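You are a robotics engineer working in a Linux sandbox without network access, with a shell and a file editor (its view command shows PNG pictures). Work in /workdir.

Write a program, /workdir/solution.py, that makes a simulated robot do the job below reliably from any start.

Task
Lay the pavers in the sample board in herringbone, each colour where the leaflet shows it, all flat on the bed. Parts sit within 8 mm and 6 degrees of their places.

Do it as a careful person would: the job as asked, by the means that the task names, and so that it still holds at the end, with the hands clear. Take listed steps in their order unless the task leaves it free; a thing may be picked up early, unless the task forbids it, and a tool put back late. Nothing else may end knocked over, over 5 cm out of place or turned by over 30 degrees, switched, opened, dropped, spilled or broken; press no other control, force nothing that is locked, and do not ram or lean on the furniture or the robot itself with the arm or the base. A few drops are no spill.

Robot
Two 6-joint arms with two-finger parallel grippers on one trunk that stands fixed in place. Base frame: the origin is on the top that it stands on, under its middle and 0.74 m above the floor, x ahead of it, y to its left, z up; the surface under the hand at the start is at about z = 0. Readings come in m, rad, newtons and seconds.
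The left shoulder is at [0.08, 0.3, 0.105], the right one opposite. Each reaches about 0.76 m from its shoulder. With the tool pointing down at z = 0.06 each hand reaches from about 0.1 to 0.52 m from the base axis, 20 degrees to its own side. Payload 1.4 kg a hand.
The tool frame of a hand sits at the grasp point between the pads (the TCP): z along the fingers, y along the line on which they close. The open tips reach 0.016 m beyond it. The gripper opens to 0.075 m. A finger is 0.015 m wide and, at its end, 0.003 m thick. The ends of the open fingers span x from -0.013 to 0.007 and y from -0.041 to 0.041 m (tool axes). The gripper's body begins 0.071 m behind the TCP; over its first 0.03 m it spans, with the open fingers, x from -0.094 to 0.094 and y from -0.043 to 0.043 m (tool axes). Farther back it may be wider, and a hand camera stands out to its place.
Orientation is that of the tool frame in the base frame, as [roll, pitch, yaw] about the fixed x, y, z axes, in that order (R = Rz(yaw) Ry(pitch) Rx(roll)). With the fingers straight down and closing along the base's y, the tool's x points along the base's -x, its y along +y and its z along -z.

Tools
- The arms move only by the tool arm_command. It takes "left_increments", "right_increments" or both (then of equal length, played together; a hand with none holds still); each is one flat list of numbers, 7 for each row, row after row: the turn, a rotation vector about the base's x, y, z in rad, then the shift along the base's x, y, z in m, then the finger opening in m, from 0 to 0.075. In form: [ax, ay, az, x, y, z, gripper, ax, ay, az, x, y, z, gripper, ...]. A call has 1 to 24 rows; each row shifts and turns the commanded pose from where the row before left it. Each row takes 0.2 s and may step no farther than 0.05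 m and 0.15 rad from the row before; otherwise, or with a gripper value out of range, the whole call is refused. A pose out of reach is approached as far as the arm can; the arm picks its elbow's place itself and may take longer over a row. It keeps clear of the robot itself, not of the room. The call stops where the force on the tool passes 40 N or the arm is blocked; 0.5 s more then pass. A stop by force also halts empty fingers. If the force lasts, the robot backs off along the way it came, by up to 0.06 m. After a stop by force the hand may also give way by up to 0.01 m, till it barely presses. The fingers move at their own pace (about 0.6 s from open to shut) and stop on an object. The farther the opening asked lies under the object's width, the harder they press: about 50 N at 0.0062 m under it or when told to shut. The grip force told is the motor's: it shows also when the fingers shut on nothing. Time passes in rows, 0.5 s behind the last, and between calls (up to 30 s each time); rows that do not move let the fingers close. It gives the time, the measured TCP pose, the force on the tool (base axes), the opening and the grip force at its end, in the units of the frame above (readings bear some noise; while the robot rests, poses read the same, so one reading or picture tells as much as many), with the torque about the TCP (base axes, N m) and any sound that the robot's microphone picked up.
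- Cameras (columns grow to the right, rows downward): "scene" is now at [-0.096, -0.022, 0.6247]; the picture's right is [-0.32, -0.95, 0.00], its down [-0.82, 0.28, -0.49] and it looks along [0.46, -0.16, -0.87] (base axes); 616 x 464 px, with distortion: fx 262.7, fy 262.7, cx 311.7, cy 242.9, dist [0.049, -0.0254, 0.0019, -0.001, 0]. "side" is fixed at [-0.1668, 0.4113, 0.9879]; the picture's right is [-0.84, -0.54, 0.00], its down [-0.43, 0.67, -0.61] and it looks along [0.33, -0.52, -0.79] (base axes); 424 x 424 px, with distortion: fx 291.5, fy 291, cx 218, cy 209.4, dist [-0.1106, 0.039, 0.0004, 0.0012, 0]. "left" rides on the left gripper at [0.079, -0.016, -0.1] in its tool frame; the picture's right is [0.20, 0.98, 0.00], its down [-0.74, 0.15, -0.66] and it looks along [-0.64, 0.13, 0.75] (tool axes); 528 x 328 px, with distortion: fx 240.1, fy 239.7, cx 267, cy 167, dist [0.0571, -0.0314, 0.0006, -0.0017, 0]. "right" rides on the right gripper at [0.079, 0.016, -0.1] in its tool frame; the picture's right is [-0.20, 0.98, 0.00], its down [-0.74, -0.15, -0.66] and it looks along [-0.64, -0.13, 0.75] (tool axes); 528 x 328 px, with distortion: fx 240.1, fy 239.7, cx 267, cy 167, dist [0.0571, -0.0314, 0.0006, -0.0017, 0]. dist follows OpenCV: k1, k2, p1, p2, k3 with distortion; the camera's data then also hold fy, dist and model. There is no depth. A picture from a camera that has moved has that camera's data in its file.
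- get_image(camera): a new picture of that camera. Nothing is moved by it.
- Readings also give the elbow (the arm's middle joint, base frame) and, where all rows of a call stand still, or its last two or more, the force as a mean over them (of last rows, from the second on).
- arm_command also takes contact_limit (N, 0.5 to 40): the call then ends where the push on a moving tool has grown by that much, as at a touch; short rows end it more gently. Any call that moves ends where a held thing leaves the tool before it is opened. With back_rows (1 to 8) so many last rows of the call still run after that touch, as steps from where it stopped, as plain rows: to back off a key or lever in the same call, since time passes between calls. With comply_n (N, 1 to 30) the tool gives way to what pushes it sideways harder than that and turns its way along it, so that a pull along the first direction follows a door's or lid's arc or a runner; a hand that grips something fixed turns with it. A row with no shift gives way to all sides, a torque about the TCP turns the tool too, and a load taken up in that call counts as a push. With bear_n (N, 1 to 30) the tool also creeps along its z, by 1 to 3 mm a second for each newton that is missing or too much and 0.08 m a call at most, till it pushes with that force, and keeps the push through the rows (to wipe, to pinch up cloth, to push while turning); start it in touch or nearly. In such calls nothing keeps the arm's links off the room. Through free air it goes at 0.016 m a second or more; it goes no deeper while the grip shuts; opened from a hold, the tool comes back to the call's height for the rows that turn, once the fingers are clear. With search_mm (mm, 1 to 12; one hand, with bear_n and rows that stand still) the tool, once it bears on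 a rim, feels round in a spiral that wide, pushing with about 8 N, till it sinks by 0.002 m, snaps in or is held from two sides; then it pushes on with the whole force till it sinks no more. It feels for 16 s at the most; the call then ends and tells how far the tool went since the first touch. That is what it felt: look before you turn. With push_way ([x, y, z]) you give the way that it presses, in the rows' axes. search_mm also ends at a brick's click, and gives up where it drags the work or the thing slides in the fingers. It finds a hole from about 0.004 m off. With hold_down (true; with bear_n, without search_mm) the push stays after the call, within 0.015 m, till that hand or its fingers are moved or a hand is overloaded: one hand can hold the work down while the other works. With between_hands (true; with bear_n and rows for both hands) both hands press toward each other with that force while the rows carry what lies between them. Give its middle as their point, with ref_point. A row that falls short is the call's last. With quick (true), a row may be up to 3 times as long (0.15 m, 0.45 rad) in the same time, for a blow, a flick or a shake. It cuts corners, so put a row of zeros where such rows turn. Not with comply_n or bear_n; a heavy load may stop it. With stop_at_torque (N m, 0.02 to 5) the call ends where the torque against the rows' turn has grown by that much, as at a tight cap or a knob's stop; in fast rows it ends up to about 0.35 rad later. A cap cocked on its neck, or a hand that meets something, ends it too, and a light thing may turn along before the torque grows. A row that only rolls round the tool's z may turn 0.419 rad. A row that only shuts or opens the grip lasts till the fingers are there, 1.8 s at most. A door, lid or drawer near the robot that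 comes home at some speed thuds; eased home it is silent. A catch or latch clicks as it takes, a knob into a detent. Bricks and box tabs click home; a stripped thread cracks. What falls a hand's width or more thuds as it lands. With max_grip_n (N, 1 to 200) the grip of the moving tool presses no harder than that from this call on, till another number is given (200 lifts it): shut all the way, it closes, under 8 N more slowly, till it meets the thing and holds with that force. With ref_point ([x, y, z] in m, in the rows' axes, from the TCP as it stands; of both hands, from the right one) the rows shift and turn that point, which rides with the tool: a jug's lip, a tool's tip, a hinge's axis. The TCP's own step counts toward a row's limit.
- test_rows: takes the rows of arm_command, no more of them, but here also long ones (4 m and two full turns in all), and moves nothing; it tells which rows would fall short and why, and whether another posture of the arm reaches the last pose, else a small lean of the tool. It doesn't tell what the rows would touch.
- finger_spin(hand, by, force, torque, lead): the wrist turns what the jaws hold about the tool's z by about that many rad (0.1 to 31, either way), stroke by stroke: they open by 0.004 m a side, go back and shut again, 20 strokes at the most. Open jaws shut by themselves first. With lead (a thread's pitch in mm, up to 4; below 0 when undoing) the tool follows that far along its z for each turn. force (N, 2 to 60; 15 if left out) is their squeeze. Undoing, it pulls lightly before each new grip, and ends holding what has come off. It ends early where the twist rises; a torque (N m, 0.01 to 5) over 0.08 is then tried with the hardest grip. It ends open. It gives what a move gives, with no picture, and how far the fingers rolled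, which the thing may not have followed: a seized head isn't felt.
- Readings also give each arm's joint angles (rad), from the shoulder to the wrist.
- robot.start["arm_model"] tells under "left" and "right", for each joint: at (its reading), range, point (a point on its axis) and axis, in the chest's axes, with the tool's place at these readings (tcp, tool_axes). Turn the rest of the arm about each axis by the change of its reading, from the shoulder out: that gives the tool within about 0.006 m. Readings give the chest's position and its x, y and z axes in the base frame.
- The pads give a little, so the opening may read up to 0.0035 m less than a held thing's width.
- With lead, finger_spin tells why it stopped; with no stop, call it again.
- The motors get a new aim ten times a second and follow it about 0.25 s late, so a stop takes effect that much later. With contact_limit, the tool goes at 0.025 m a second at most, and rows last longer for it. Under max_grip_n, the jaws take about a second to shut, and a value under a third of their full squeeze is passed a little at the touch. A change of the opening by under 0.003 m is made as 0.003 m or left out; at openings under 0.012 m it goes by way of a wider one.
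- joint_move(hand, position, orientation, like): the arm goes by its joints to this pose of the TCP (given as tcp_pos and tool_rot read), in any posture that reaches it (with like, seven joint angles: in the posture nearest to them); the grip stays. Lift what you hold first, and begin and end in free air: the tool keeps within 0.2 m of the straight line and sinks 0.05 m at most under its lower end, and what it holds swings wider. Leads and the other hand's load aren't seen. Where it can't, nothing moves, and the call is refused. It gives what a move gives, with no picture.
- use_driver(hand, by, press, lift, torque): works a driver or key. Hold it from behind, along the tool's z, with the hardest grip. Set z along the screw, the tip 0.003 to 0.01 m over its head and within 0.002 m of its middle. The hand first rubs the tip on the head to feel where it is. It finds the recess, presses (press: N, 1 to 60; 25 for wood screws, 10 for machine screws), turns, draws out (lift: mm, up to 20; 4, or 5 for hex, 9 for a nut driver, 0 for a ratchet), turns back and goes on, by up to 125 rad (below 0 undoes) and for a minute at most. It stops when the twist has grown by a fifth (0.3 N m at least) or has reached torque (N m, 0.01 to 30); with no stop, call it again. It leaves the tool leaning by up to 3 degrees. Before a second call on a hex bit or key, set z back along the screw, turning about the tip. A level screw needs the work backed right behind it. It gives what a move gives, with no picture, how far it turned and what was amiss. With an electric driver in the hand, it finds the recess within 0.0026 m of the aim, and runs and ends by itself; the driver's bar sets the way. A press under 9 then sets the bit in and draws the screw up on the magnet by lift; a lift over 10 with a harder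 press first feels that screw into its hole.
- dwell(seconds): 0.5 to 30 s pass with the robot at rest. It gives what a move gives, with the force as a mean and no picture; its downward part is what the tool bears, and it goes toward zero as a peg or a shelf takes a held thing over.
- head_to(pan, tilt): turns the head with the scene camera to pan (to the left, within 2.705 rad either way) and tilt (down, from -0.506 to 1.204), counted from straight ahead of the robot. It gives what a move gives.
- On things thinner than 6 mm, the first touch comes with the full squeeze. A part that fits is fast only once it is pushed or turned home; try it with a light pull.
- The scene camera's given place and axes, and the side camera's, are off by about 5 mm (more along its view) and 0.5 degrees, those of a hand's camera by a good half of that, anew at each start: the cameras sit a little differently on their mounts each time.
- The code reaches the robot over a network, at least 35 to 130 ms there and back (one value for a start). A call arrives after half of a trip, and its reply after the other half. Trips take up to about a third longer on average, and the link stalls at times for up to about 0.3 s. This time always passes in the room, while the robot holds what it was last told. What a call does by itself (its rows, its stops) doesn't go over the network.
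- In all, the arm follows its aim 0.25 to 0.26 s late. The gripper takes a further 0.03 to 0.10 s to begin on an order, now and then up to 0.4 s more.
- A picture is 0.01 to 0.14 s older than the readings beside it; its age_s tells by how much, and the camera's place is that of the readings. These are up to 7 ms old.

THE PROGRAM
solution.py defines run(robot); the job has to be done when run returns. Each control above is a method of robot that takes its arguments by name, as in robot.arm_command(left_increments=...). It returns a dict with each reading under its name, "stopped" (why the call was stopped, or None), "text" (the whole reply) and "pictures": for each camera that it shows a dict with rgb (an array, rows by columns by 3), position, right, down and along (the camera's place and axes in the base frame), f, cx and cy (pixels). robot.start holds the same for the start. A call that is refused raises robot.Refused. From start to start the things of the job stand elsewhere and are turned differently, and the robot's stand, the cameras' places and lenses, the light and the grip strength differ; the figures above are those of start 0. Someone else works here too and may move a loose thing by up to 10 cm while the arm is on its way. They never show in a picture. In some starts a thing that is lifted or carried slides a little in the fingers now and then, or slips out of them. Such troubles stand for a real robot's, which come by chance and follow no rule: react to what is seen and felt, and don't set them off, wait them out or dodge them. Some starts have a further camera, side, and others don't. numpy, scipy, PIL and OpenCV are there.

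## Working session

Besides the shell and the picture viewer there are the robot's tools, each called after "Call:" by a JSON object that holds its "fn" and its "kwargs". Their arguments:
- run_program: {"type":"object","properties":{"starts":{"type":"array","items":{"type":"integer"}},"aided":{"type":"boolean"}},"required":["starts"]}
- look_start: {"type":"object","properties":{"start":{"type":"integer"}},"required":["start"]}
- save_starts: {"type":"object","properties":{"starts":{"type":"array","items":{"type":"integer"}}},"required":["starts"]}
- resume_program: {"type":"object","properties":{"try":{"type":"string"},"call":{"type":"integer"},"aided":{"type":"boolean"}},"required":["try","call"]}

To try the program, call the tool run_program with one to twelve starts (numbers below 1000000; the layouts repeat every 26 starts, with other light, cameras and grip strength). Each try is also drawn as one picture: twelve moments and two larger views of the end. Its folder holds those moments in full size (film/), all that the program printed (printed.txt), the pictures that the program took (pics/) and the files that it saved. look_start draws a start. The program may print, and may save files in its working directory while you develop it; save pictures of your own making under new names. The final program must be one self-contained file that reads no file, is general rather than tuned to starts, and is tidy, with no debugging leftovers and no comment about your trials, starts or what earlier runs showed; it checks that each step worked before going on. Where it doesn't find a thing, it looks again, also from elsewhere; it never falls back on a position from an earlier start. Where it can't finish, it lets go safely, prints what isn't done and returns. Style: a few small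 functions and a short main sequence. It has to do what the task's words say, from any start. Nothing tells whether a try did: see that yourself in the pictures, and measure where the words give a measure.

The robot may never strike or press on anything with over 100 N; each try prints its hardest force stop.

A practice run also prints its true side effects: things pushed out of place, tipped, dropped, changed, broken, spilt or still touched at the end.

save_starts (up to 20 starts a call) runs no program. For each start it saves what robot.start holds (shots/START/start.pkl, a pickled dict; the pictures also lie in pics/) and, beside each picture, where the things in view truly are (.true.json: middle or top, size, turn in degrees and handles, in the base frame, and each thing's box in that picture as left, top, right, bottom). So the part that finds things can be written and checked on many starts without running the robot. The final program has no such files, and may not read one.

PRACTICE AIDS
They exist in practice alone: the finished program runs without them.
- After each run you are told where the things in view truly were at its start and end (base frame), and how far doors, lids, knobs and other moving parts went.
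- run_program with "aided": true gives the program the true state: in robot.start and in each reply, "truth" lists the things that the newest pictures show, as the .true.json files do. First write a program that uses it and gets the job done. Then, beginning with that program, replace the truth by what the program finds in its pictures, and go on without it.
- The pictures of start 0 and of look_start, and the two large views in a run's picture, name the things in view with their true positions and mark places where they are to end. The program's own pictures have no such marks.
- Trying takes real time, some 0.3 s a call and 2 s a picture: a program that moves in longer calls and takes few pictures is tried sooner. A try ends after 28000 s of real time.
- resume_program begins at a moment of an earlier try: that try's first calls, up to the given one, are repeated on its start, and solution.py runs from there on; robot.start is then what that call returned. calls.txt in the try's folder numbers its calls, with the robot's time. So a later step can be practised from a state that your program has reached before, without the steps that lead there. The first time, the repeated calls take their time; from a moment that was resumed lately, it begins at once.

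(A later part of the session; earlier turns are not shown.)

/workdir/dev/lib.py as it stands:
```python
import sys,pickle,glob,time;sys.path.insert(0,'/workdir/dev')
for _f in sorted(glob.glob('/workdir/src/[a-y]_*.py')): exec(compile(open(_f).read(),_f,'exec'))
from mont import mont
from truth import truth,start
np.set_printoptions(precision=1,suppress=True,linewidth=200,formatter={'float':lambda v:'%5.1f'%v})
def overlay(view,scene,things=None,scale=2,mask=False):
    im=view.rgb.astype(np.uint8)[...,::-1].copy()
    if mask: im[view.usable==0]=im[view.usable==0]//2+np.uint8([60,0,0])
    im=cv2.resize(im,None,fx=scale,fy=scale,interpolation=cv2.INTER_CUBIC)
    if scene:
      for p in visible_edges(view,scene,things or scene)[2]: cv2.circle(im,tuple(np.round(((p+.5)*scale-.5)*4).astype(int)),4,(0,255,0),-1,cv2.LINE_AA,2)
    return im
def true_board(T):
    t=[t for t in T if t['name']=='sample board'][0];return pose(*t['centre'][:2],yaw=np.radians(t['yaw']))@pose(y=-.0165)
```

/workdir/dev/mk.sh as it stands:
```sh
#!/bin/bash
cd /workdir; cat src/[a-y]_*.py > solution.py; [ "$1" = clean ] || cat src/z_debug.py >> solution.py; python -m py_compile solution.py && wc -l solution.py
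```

```bash
cd /workdir; cat src/f_steps.py src/z_debug.py
```

```text
# ---------------------------------------------------------------- picking and laying

GOOD_FIT, POOR_FIT, STEEP = 0.55, 0.4, 1.0
HOLD_DOUBT = np.diag([0.003, 0.0003, 0.003, 0.005, 0.05, 0.003])  # it can only slide along the pads


def find_hold(world, arm, view):
    """The held paver stays where it was in the hand unless the picture clearly shows that it slid."""
    paver, scene = arm.held, world.scene() + [arm.held]
    paver.place = view.place @ arm.hold
    still = align(view, scene, {paver: planar(0, 0)}, (4,))[paver]
    if align(view, scene, {paver: HOLD_DOUBT}, (20, 4, 4))[paver] > still + 0.15:
        arm.hold = inv(view.place) @ paver.place
    view.paint(view.usable, apply(view.place @ arm.hold, CORNERS * paver.half), 0)


def look(world, arm, doubt):
    """Steer by a picture: find the held paver in the hand, and the hand among the things in doubt."""
    view, before = arm.picture(), {thing: thing.place for thing in doubt}
    if arm.held:
        find_hold(world, arm, view)
    doubt = {view: arm.doubt()[0], **doubt}
    fits = align(view, world.scene(), doubt, (48, 12, 4, 4) if abs(doubt[view]).max() > 0.01 else (12, 4, 4))
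    found = max(fits.values()) > GOOD_FIT
    if found:
        arm.learn(view.place, doubt[view])
    else:
        arm.covariance += np.diag(BIAS_DOUBT ** 2) / 8  # the next look searches more widely
    for thing, place in before.items():
        thing.place, thing.doubt = (thing.place, doubt[thing]) if found else (place, thing.doubt)
    if arm.held:
        arm.held.place = arm.place() @ arm.hold
    return fits if found else None


def look_at_board(world, arm):
    """Steer by the board and the laid pavers; those near the fingers may have been nudged."""
    doubt = {world.board: planar(0, 0)}
    for paver in world.laid:
        nudge = 0.0006 if gap([paver], arm.place()[:3, 3]) < 0.065 else 0.0002
        doubt[paver] = np.linalg.qr(np.hstack([paver.doubt, planar(nudge, 10 * nudge)]).T, mode="r").T
    return look(world, arm, doubt)


def look_for(world, arm, paver, lowest=0):
    """Search for a paver near where it was, from above and then from farther back. False if it is not seen."""
    arm.lift()
    arm.set_grip(OPEN)
    best = 0, paver.place
    for least, enough in ((lowest, SURE_FIT), (lowest, GOOD_FIT), (0, POOR_FIT)):
        look_at_board(world, arm)
        for found in fallen_poses(world, arm.picture(), paver, least):
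            best = max(best, found, key=lambda pair: pair[0])
            if best[0] > SURE_FIT:
                break
        if best[0] > enough:
            paver.place = best[1]
            return True
        arm.go(pose(*0.035 * arm.place()[:2, 0], 0.01) @ arm.place())
    return False


def has_room(world, arm, paver, grasp, goal):
    """Whether the robot lets the hand get to both ends of a plan, with the other arm aside."""
    arm.partner.park(PARKED)
    refused = [tool for tool in (paver.place @ grasp, goal @ grasp) if not arm.can_reach(tool)]
    world.setbacks += refused
    return not refused


def next_plan(world, kind, slot):
    """A carry, or a push that makes one possible. The longer none is found, the harder a grasp is put up with."""
    for limit in HARD_GRASP + np.arange(60) / 5:
        plan = plan_carry(world, kind, slot, limit) or plan_push(world, kind)
        if plan and has_room(world, *plan[:4]):
            return plan
    raise GiveUp(f"no {kind} paver is within reach")


def reach_down(world, arm, paver, grasp, stages):
    """Bring the tool to a pose in the paver's frame, steering by the paver. False if that fails.
    The arm cannot rise by a little, so where it gets too low it comes down anew."""
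    going = arm.travel(paver.place @ grasp) and look(world, arm, {paver: planar(0.01, 0.06)})
    for rise, near in stages:
        for attempt in range(7):
            going = (going and arm.go(pose(z=rise) @ paver.place @ grasp, 0.008)
                     and look(world, arm, {paver: planar(0.001, 0.02)}))
            error = untwist(inv(paver.place) @ pose(z=-rise) @ arm.place() @ pose(*TIP) @ inv(grasp @ pose(*TIP)))
            off = (abs(error) / [0.003, 0.004, near, 0.045, 0.07, 0.06]).max()
            if off < 1 + 0.25 * attempt:
                break
            going = going and (error[2] > -near or arm.go(pose(z=0.015) @ arm.place(), 0.008))
        else:
            going = False
    if not going:
        world.setbacks.append(paver.place @ grasp)
    return bool(going)


def push(world, arm, paver, hook, goal, opening):
    """Set the fingertips down behind the paver and slide it along the table."""
    arm.picture()
    arm.grip, stroke = opening, apply(inv(paver.place), goal[:3, 3])
    if reach_down(world, arm, paver, hook, [(0.025, 0.004)]):
        first = paver.place
        for share in [0, *np.linspace(0, 1, int(norm(stroke) / 0.025) + 2)]:
            if not arm.go(first @ pose(*share * stroke) @ hook, 0.007):
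                break
            paver.place = first @ pose(*stroke * max(share - HOOK_GAP / norm(stroke), 0))
        world.setbacks.append(first @ hook)


def pick(world, arm, paver, grasp):
    """Grip the paver by its top edge and lift it. False if it is not there."""
    arm.grip = OPEN
    if not reach_down(world, arm, paver, grasp, [(0.02, 0.005), (0, 0.0015)]):
        return False
    arm.set_grip(0)
    if not arm.holding():
        world.setbacks.append(paver.place @ grasp)
        arm.set_grip(OPEN)
        return False
    along, _, depth, _, pitch, _ = untwist(inv(grasp) @ inv(paver.place) @ arm.place())
    arm.held, arm.hold = paver, inv(grasp @ pose(along, 0, depth, pitch=pitch))
    world.loose.remove(paver)
    arm.lift()
    view = arm.picture()
    paver.place = view.place @ arm.hold
    align(view, world.scene() + [paver], {paver: HOLD_DOUBT + spatial(0.001, 0.01)}, (20, 4, 4))
    arm.hold = inv(view.place) @ paver.place
    return True


def release(arm):
    """Let go of the paver and lift the hand clear."""
    arm.held = None
    arm.set_grip(WIDTH + 0.007)
    arm.lift()
    arm.set_grip(OPEN)


def set_down(world, arm, spot):
    """Put the held paver on the table. False if it is not seen to lie there."""
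    paver, tool = arm.held, spot @ inv(arm.hold)
    arm.travel(tool)
    find_hold(world, arm, arm.picture())
    for rise in (0.02, 0.005):
        arm.go(pose(z=rise) @ spot @ inv(arm.hold), 0.006)
    paver.place = flat(arm.place() @ arm.hold, 0)
    world.loose.append(paver)
    release(arm)
    return bool(look(world, arm, {paver: planar(0.003, 0.04)}))


def put_aside(world, arm):
    """Put the held paver on the free spot that is easiest to reach."""
    arm.lift()
    spots = free_spots(world, arm.held, world.scene())
    spots = np.vstack([spots, spots @ pose(yaw=np.pi)])
    return set_down(world, arm, spots[strain(world, arm, spots @ inv(arm.hold)).argmin()])


def bottom(paver):
    return paver.corners()[:, 2].min()


def miss(paver, goal):
    """How far the paver's lower corners are from those of the goal, seen from above."""
    corners = CORNERS[::2] * paver.half
    return min(abs(apply(paver.place, corners) - apply(turn, corners))[:, :2].max()
               for turn in turns(paver.kind, goal))


def in_place(paver, goal):
    turn = min(abs(yaw_of(inv(place) @ paver.place)) for place in turns(paver.kind, goal))
    return miss(paver, goal) < 0.007 and turn < 0.08


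def lower_to(world, arm, aim, height):
    """Move the held paver over the aim, with its bottom at this height, and look where it got to."""
    return arm.go(flat(aim, height) @ inv(arm.hold), 0.002) and look_at_board(world, arm)


def insert(world, arm, slot):
    """One try at lowering the held paver into its slot. True once it is in.
    It is steered to its aim just above the laid pavers, above the rim, and as deep as the fingers allow."""
    paver = arm.held
    for stage, (gate, patience) in enumerate(((LAID_TOP + 0.004, 4), (RIM_TOP + 0.003, 3), (BED + 0.002, 2))):
        while patience:
            tips = apply(inv(arm.hold), both_fingers(TIP_CORNERS, WIDTH))[..., 2].min() + THICK / 2
            aim, was = way_in(world, paver, slot)[stage], bottom(paver)
            floor = max(gate, LAID_TOP - tips) if stage else gate
            if was < floor + 0.002 and miss(paver, aim) < 0.0012:
                break
            height = max(floor, was - 0.006) if stage else max(floor, (was + floor) / 2 - 0.003)
            if not lower_to(world, arm, aim, min(height, was + 0.003 * (stage == 0))):
                return False
            patience -= bottom(paver) > was - 0.001
        if bottom(paver) > floor + 0.003:
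            return False
    return True


def lay(world, arm, slot):
    """Lower the held paver into the slot, given in the board's frame, and let go. False if it is still held."""
    tool = world.board.place @ slot @ inv(arm.hold)
    if arm.travel(tool):
        for _ in range(3):
            if look_at_board(world, arm) and insert(world, arm, slot):
                release(arm)
                return True
            arm.lift()
    world.setbacks.append(tool)
    return False


def feel_to(world, arm, point):
    """Shift the fingertips to a point over the board, and look where they got to."""
    arm.go(pose(*point - arm.tip()) @ arm.place(), 0.004)
    look_at_board(world, arm)


def tamp(world, arm, paver):
    """Press on the paver's top. True if the fingertips get as low as on a paver that lies on the bed."""
    arm.set_grip(0.03)
    for _ in range(2):
        feel_to(world, arm, [*paver.place[:2, 3], LAID_TOP - 0.004])
        low = arm.tip()[2] < LAID_TOP + 0.0045
        if low:
            break
    arm.lift()
    return low


def seated(world, arm, paver, slot):
    """Look at the paver and press on it; if it lies in the slot and on the bed, it counts as laid."""
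    paver.place, paver.doubt = flat(paver.place, BED), planar(0.0015, 0.02)
    world.laid.append(paver)
    fits = look_at_board(world, arm)
    if fits and fits[paver] > POOR_FIT and in_place(paver, world.board.place @ slot) and tamp(world, arm, paver):
        return True
    world.laid.remove(paver)
    return False


def stand_over(world, arm, point):
    """Bring the shut fingers above a point, as upright as they can work there."""
    arm.set_grip(0)
    tools = np.array([pose(*point, *tilt) @ pose(*-arm.tip()) @ arm.place()
                      for tilt in product((-0.25, 0, 0.25), repeat=2)])
    arm.travel(tools[(strain(world, arm, tools) + 10 * tools[:, 2, 2]).argmin()])
    look_at_board(world, arm)


def sweep(world, arm, paver, first, last):
    """Bring the fingertips down beside the paver to one point, and push on to another."""
    for point in ([*first[:2], max(paver.corners()[:, 2]) + 0.008], first, first, last, last):
        feel_to(world, arm, point)


def topple(world, arm, paver):
    """Push a paver that stands on its side over onto its sole."""
    way = -np.r_[paver.place[:2, 2], 0] / norm(paver.place[:2, 2])
    top = np.r_[paver.place[:2, 3], max(paver.corners()[:, 2]) - 0.01]
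    stand_over(world, arm, top - 0.035 * way)
    sweep(world, arm, paver, top - 0.035 * way, top + 0.015 * way)
    paver.place = flat(pose(*0.035 * way) @ paver.place, 0)


def nudge(world, arm, paver, goal):
    """Push the paver toward the goal at the side that stands out or up the most."""
    corners, sides = paver.corners()[::2], []
    for axis, sign in product((0, 1), (-1, 1)):
        way = sign * goal[:3, axis]
        out = (corners - goal[:3, 3]) @ way - paver.half[axis]
        ends = np.argsort(out)[2:]
        sides.append((out.max() + corners[ends, 2].mean(), way, corners[ends], out[ends]))
    _, way, edge, out = max(sides, key=lambda side: side[0])
    share = min(0.5 + (out[1] - out[0]) / 0.016, 0.85)
    spot, excess = (np.average(ends, 0, [1 - share, share]) for ends in (edge, out))
    stand_over(world, arm, [*(spot + 0.01 * way)[:2], RIM_TOP])
    reach = -(np.vstack(both_fingers(TIP_OUTLINE[1:4], 0)) - TIP) @ arm.place()[:3, :3].T @ way
    first = spot + way * (reach.max() + 0.006)
    last = first - way * (0.006 + excess + 0.007 * (edge[:, 2].mean() > BED + 0.004))
    trail = np.linspace(first, last, 4)[:, None] + 0.008 * CORNERS[::2]
    first[2] = last[2] = max(ground(world.scene(), trail.reshape(-1, 3)).max(), RIM_TOP) + 0.004
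    sweep(world, arm, paver, first, last)
    paver.place = pose(*-way * max(out.mean(), 0)) @ paver.place


def recover(world, arm, paver, slot):
    """Find a paver that was pushed, fell or did not sink in. Near its slot it is worked in,
    elsewhere it is left to be picked. False if it is not seen."""
    goal, lowest = world.board.place @ slot, 0
    world.loose = [other for other in world.loose if other is not paver]
    for _ in range(10):
        if not look_for(world, arm, paver, lowest):
            return False
        seems_in, lowest = not lowest and miss(paver, goal) < 0.012, 0
        if tilt_of(paver.place) > STEEP:
            topple(world, arm, paver)
        elif seems_in and seated(world, arm, paver, slot):
            return True
        elif seems_in and in_place(paver, goal):
            lowest = BED + THICK / 2 + 0.003
        elif (gap([world.board], apply(paver.place, paver.points)).min() > -0.004
              or grasp_costs(world, paver.kind, paver.place, world.scene()).min() < 1):
            world.loose.append(paver)
            return True
        else:
            nudge(world, arm, paver, goal)
    raise GiveUp(f"a {paver.kind} paver does not sink into its place")


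def carry(world, arm, paver, grasp, goal, slot):
    """Bring the paver to the goal, which is the slot or on the table. False if it has to be looked for."""
    try:
        if not pick(world, arm, paver, grasp):
            return False
        if goal[2, 3] < BED + THICK / 4:
            return set_down(world, arm, goal)
        if lay(world, arm, inv(world.board.place) @ goal):
            return seated(world, arm, paver, slot)
        put_aside(world, arm)
        survey(world)
        return True
    except Slipped:
        arm.held, paver.place = None, arm.place() @ arm.hold
        return False


def advance(world, kind, slot):
    """One action toward filling the slot. Unless it ends as planned, see where the paver is."""
    arm, paver, grasp, goal, opening = next_plan(world, kind, world.board.place @ slot)
    if opening < OPEN:
        push(world, arm, paver, grasp, goal, opening)
    elif carry(world, arm, paver, grasp, goal, slot):
        return
    if not recover(world, arm, paver, slot) or any(
            gap([other], paver.corners()).min() < 0.012 for other in world.loose if other is not paver):
        survey(world)


def find(world, kind):
    """If no loose paver of this kind is known, look again: from the head, then from the hands."""
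    for _ in range(2):
        if not world.of_kind(kind):
            survey(world)
        if not world.of_kind(kind):
            search(world, kind)
    if not world.of_kind(kind):
        raise GiveUp(f"no {kind} paver is to be seen")


def fill(world, step):
    """Bring a paver of the step's colour into the step's slot."""
    kind, count = step[0], len(world.laid)
    for _ in range(20):
        find(world, kind)
        advance(world, kind, slot_of(step))
        if len(world.laid) > count:
            return
    raise GiveUp(f"no {kind} paver could be brought to its place")


def run(robot):
    world = World(robot)
    try:
        survey(world)
        for step in PATTERN:
            fill(world, step)
    except (GiveUp, robot.Refused) as reason:
        print(f"Not done: {reason}; {len(world.laid)} of {len(PATTERN)} pavers are laid.")
    for arm in world.arms:
        with suppress(Slipped):
            if arm.held:
                put_aside(world, arm)
        arm.held = None
        arm.park(PARKED)


# ================= development harness (not part of the final program)
import pickle,time,os,sys,traceback
np.set_printoptions(precision=1,suppress=True,linewidth=200,formatter={'float':lambda v:'%5.1f'%v})
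_L=[];_O=[];_S={'n':0,'clock':0,'truth':[],'pic':0};_ev=[]
def _log(*a):
    _O.append('%4d %6.1f '%(_S['n'],_S['clock'])+' '.join(str(x) for x in a))
def _say(*a): _log('!!',*a);_ev.append('%d:'%_S['n']+' '.join(str(x) for x in a))
class _R:
    def __init__(s,r): s.r=r;s.start=r.start;s.Refused=r.Refused;_L.append(('start',{},r.start))
    def __getattr__(s,n):
        def f(**k):
            o=getattr(s.r,n)(**k);_S['n']+=1;_S['clock']=o.get('clock',_S['clock'])
            if o.get('truth'): _S['truth']=o['truth']
            if n=='test_rows': _log('  test',[str(v)[:100] for a,v in o.items() if 'short' in a])
            _L.append((n,k,{a:b for a,b in o.items() if a!='text'}))
            if o.get('stopped'): _say('STOP',o['stopped'].split(':',1)[-1][:60])
            for a in o:
                if n!='test_rows' and ('reach' in a or 'short' in a) or 'sound' in a or 'heard' in a: _say(a[:10],str(o[a])[:120])
            return o
        return f
def _ov(view,scene,things):
    im=view.rgb.astype(np.uint8)[...,::-1].copy();im[view.usable==0]=im[view.usable==0]//4*3+np.uint8([30,0,0])
    im=cv2.resize(im,None,fx=2,fy=2,interpolation=cv2.INTER_CUBIC)
    try:
        for p in visible_edges(view,scene,things)[2]: cv2.circle(im,tuple(np.round(((p+.5)*2-.5)*4).astype(int)),4,(0,255,0),-1,cv2.LINE_AA,2)
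    except Exception: pass
    return im
def _u(T): e=untwist(T);return np.r_[e[:3]*1e3,np.degrees(e[3:])]
_align=align
def align(view,scene,doubt,*a,**k):
    import copy
    p0={m:m.place for m in doubt};d0=dict(doubt);idx={id(t):i for i,t in enumerate(scene)}
    r=_align(view,scene,doubt,*a,**k)
    if not np.allclose(view.mount,np.eye(4)):
        th=list(r);_log('  align','cam' if view in doubt else 'held',_u(inv(p0[view if view in doubt else th[0]])@(view if view in doubt else th[0]).place),' '.join('%.2f'%x for x in r.values()),'sd',norm(doubt[view if view in doubt else th[0]],axis=1)*[1e3,1e3,1e3,57,57,57])
        if a!=((4,),): cv2.imwrite('ov%04d%s.jpg'%(_S['n'],'c' if view in doubt else 'h'),_ov(view,scene,th),[1,80])
        _A.append(dict(n=_S['n'],mount=view.mount,place=p0.get(view,view.place),after=view.place,usable=np.packbits(view.usable),scene=[(t.kind,p0.get(t,t.place),d0.get(t),t.place) for t in scene],cam=d0.get(view),args=a))
    return r
_A=[]
def _wrap(name,pre=None,post=None,owner=None):
    g=globals();f=getattr(owner,name,None) if owner else g.get(name)
    if f is None: return
    def w(*a,**k):
        if pre: pre(*a,**k)
        r=f(*a,**k)
        if post: post(r,*a,**k)
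        return r
    setattr(owner,name,w) if owner else g.__setitem__(name,w)
def _desc(t): return '%s(%.3f,%.3f,%.3f,%.0f)'%(t.kind,*t.place[:3,3],np.degrees(np.arctan2(t.place[1,0],t.place[0,0])))
def _post_survey(r,w,*a,**k):
    _say('survey',len(w.loose),'+',len(w.laid));_log(*[_desc(t) for t in w.scene() if t not in w.laid]);cv2.imwrite('clear%04d.png'%_S['n'],np.uint8(w.clear*255)[::-1,::-1])
_wrap('survey',post=_post_survey)
_wrap('fill',pre=lambda w,s:_log('==== FILL',len(w.laid)+1,s))
def _pre_pick(w,arm,p,g,*a): _log('pick',arm.side,_desc(p),'lean %.2f'%np.arcsin(g[0,2]*-1),'q',np.degrees(arm.joints_for(p.place@g)));abs(apply(g,TIP)[0])>.005 and _say('END %.0f'%(apply(g,TIP)[0]*1e3))
_wrap('pick',pre=_pre_pick,post=lambda r,w,arm,*a:_log('picked hold',_u(inv(arm.hold)@pose(*TIP)@inv(DOWN)),'tips',np.median(arm.tip_shifts,0)*1e3 if arm.tip_shifts else None,'bias',np.degrees(arm.bias[:6]),arm.bias[6:9]*1e3) if r else _say('pick failed'))
_wrap('set_down',post=lambda r,*a:_log('relay') if r else _say('relay',r))
_wrap('push',pre=lambda w,arm,p,h,st,op:(_say('push'),_log('push',arm.side,_desc(p),'to',st[:2,3]*1e3,'tilt %.0f'%np.degrees(np.arccos(-h[2,2])),op,'q',np.degrees(arm.joints_for(p.place@h)))))
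_wrap('can_reach',owner=Arm,post=lambda r,*a:None if r else _say('refused'))
def _true(p):
    try:
        T=_S['truth'];t=min([t for t in T if 'paver' in t['name']],key=lambda t:norm(np.subtract(t['centre'],p.place[:3,3])));return 'true(%.3f,%.3f,%.3f,%.0f,tilt %d)'%(*t['centre'],t['yaw'],t['tilt'])
    except Exception: return ''
_wrap('feel_to',post=lambda r,w,arm,pt:(_h.update(felt=arm.tip()[2],F=_L[-2][2].get(arm.side+'_contact_force')),_log('  feel',np.array(pt)*1e3,'at',arm.tip()*1e3,_h['F'])))
_wrap('tamp',post=lambda r,w,arm,p:(_log('tamp',r,'%.1f'%((_h['felt']-LAID_TOP)*1e3),_h['F'],_true(p)),None if r else _say('HIGH %.1f'%((_h['felt']-LAID_TOP)*1e3))))
_wrap('seated',post=lambda r,w,arm,p,s:(_log('laid',r,_laid(w),'miss %.1f'%(miss(p,w.board.place@s)*1e3)),None if r else _say('not seated')))
_fallen=fallen_poses
def fallen_poses(w,v,p,lo):
    for r in _fallen(w,v,p,lo):
        q=new_paver(p.kind,r[1]);_log('fallen %.2f'%r[0],_desc(q),'tilt %.0f'%np.degrees(tilt_of(q.place)),_true(q),lo);yield r
_wrap('topple',pre=lambda *a:_say('topple'))
_wrap('recover',post=lambda r,*a:_say('recover',r))
_wrap('nudge',pre=lambda *a:_say('nudge'))
_wrap('search',post=lambda r,w,k:_say('search',len(w.loose)))
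_wrap('go',owner=Arm,post=lambda r,arm,pl,*a:_log('  go',r,'tip',apply(arm.place(),TIP)*1e3,'err',(apply(arm.place(),TIP)-apply(pl,TIP))*1e3,'F',_L[-1][2].get(arm.side+'_contact_force')))
def _post_lower(r,w,arm,aim,bottom,*a,**k):
    if not r: return _say('lower: lost',arm.opening)
    B=w.board.place;M=inv(B)@arm.held.place;A=inv(B)@aim;e=_u(M@inv(A));e[:2]=(M-A)[:2,3]*1e3;e[2]=(M[2,3]-THICK/2)*1e3
    _log('lower %.0f'%(bottom*1e3),'err',e,'miss %.1f'%(miss(arm.held,aim)*1e3),'aim',A[:2,3]*1e3,'lag',np.round((arm.command-arm.joints)*1e3).astype(int).tolist())
_h={}
_wrap('find_hold',pre=lambda w,arm,v:_h.update(h=arm.hold),post=lambda r,w,arm,v:None if arm.hold is _h['h'] else (_say if norm((inv(_h['h'])@arm.hold)[2,3])>.003 else _log)('slid',_u(inv(_h['h'])@arm.hold)[[2,4]]))
_wrap('lower_to',post=_post_lower)
_wrap('insert',post=lambda r,*a:None if r else _say('insert',r))
def _nom(i): k,c,r=PATTERN[i][:3];return slot_of((k,c,r,0,0))
def _laid(w):
    out=[]
    for i,p in enumerate(w.laid):
        M=inv(w.board.place)@p.place;d=(M[:2,3]-_nom(i)[:2,3])*1e3;y=(np.degrees(np.arctan2(M[1,0],M[0,0]))+45)%90-45;out.append('%.1f,%.1f,%.1f'%(*d,y))
    return ' | '.join(out)
_wrap('lay',post=lambda r,w,*a:None if r else _say('lay failed'))
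_run=run
def run(robot):
    t0=time.process_time()
    try: _run(_R(robot))
    except Exception: _say('CRASH',traceback.format_exc()[-900:])
    finally:
        open('trace.txt','w').write('\n'.join(_O)+'\n')
        for n,k,o in _L[1:]:
            if 'pictures' in o: o['pictures']={c:dict(p) for c,p in o['pictures'].items()}
        pickle.dump(_L,open('log.pkl','wb'));pickle.dump(_A,open('align.pkl','wb'))
        print('cpu %.0f;'%(time.process_time()-t0),'; '.join(e[:70] for e in _ev)[:900])
```

```bash
cd /workdir; dev/mk.sh; cp -r src dev/src_029; cat dev/score.py; du -sh runs; df -h /workdir | tail -1
```

```text
1534 solution.py
exec(open('dev/lib.py').read())
# aided runs: true offsets of the laid pavers from their nominal places (last truth of each thing)
for d in sys.argv[1:]:
    L=pickle.load(open(d+'/log.pkl','rb'));T=[]
    for n in range(len(L)-1,max(len(L)-120,0),-1):
        for t in L[n][2].get('truth',[]):
            if not any(norm(np.subtract(t['centre'],o['centre']))<.02 and t['name']==o['name'] for o in T): T.append(t)
    B=true_board(T);out=[]
    for s in PATTERN:
        nom=B@slot_of((*s[:3],0,0));t=min([t for t in T if 'paver' in t['name']],key=lambda t:norm(np.subtract(t['centre'],nom[:3,3])))
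        out.append((norm(np.subtract(t['centre'],nom[:3,3])[:2])*1e3,abs((t['yaw']-np.degrees(yaw_of(nom))+45)%90-45),t['centre'][2]*1e3,t['tilt']))
    o=np.array(out);print(d[-12:],'max dist %.1f yaw %.1f z %.1f tilt %.1f'%tuple(o.max(0)),'mean dist %.1f'%o[:,0].mean())
23G	runs
/dev/vda        252G   25G   58G  30% /
```

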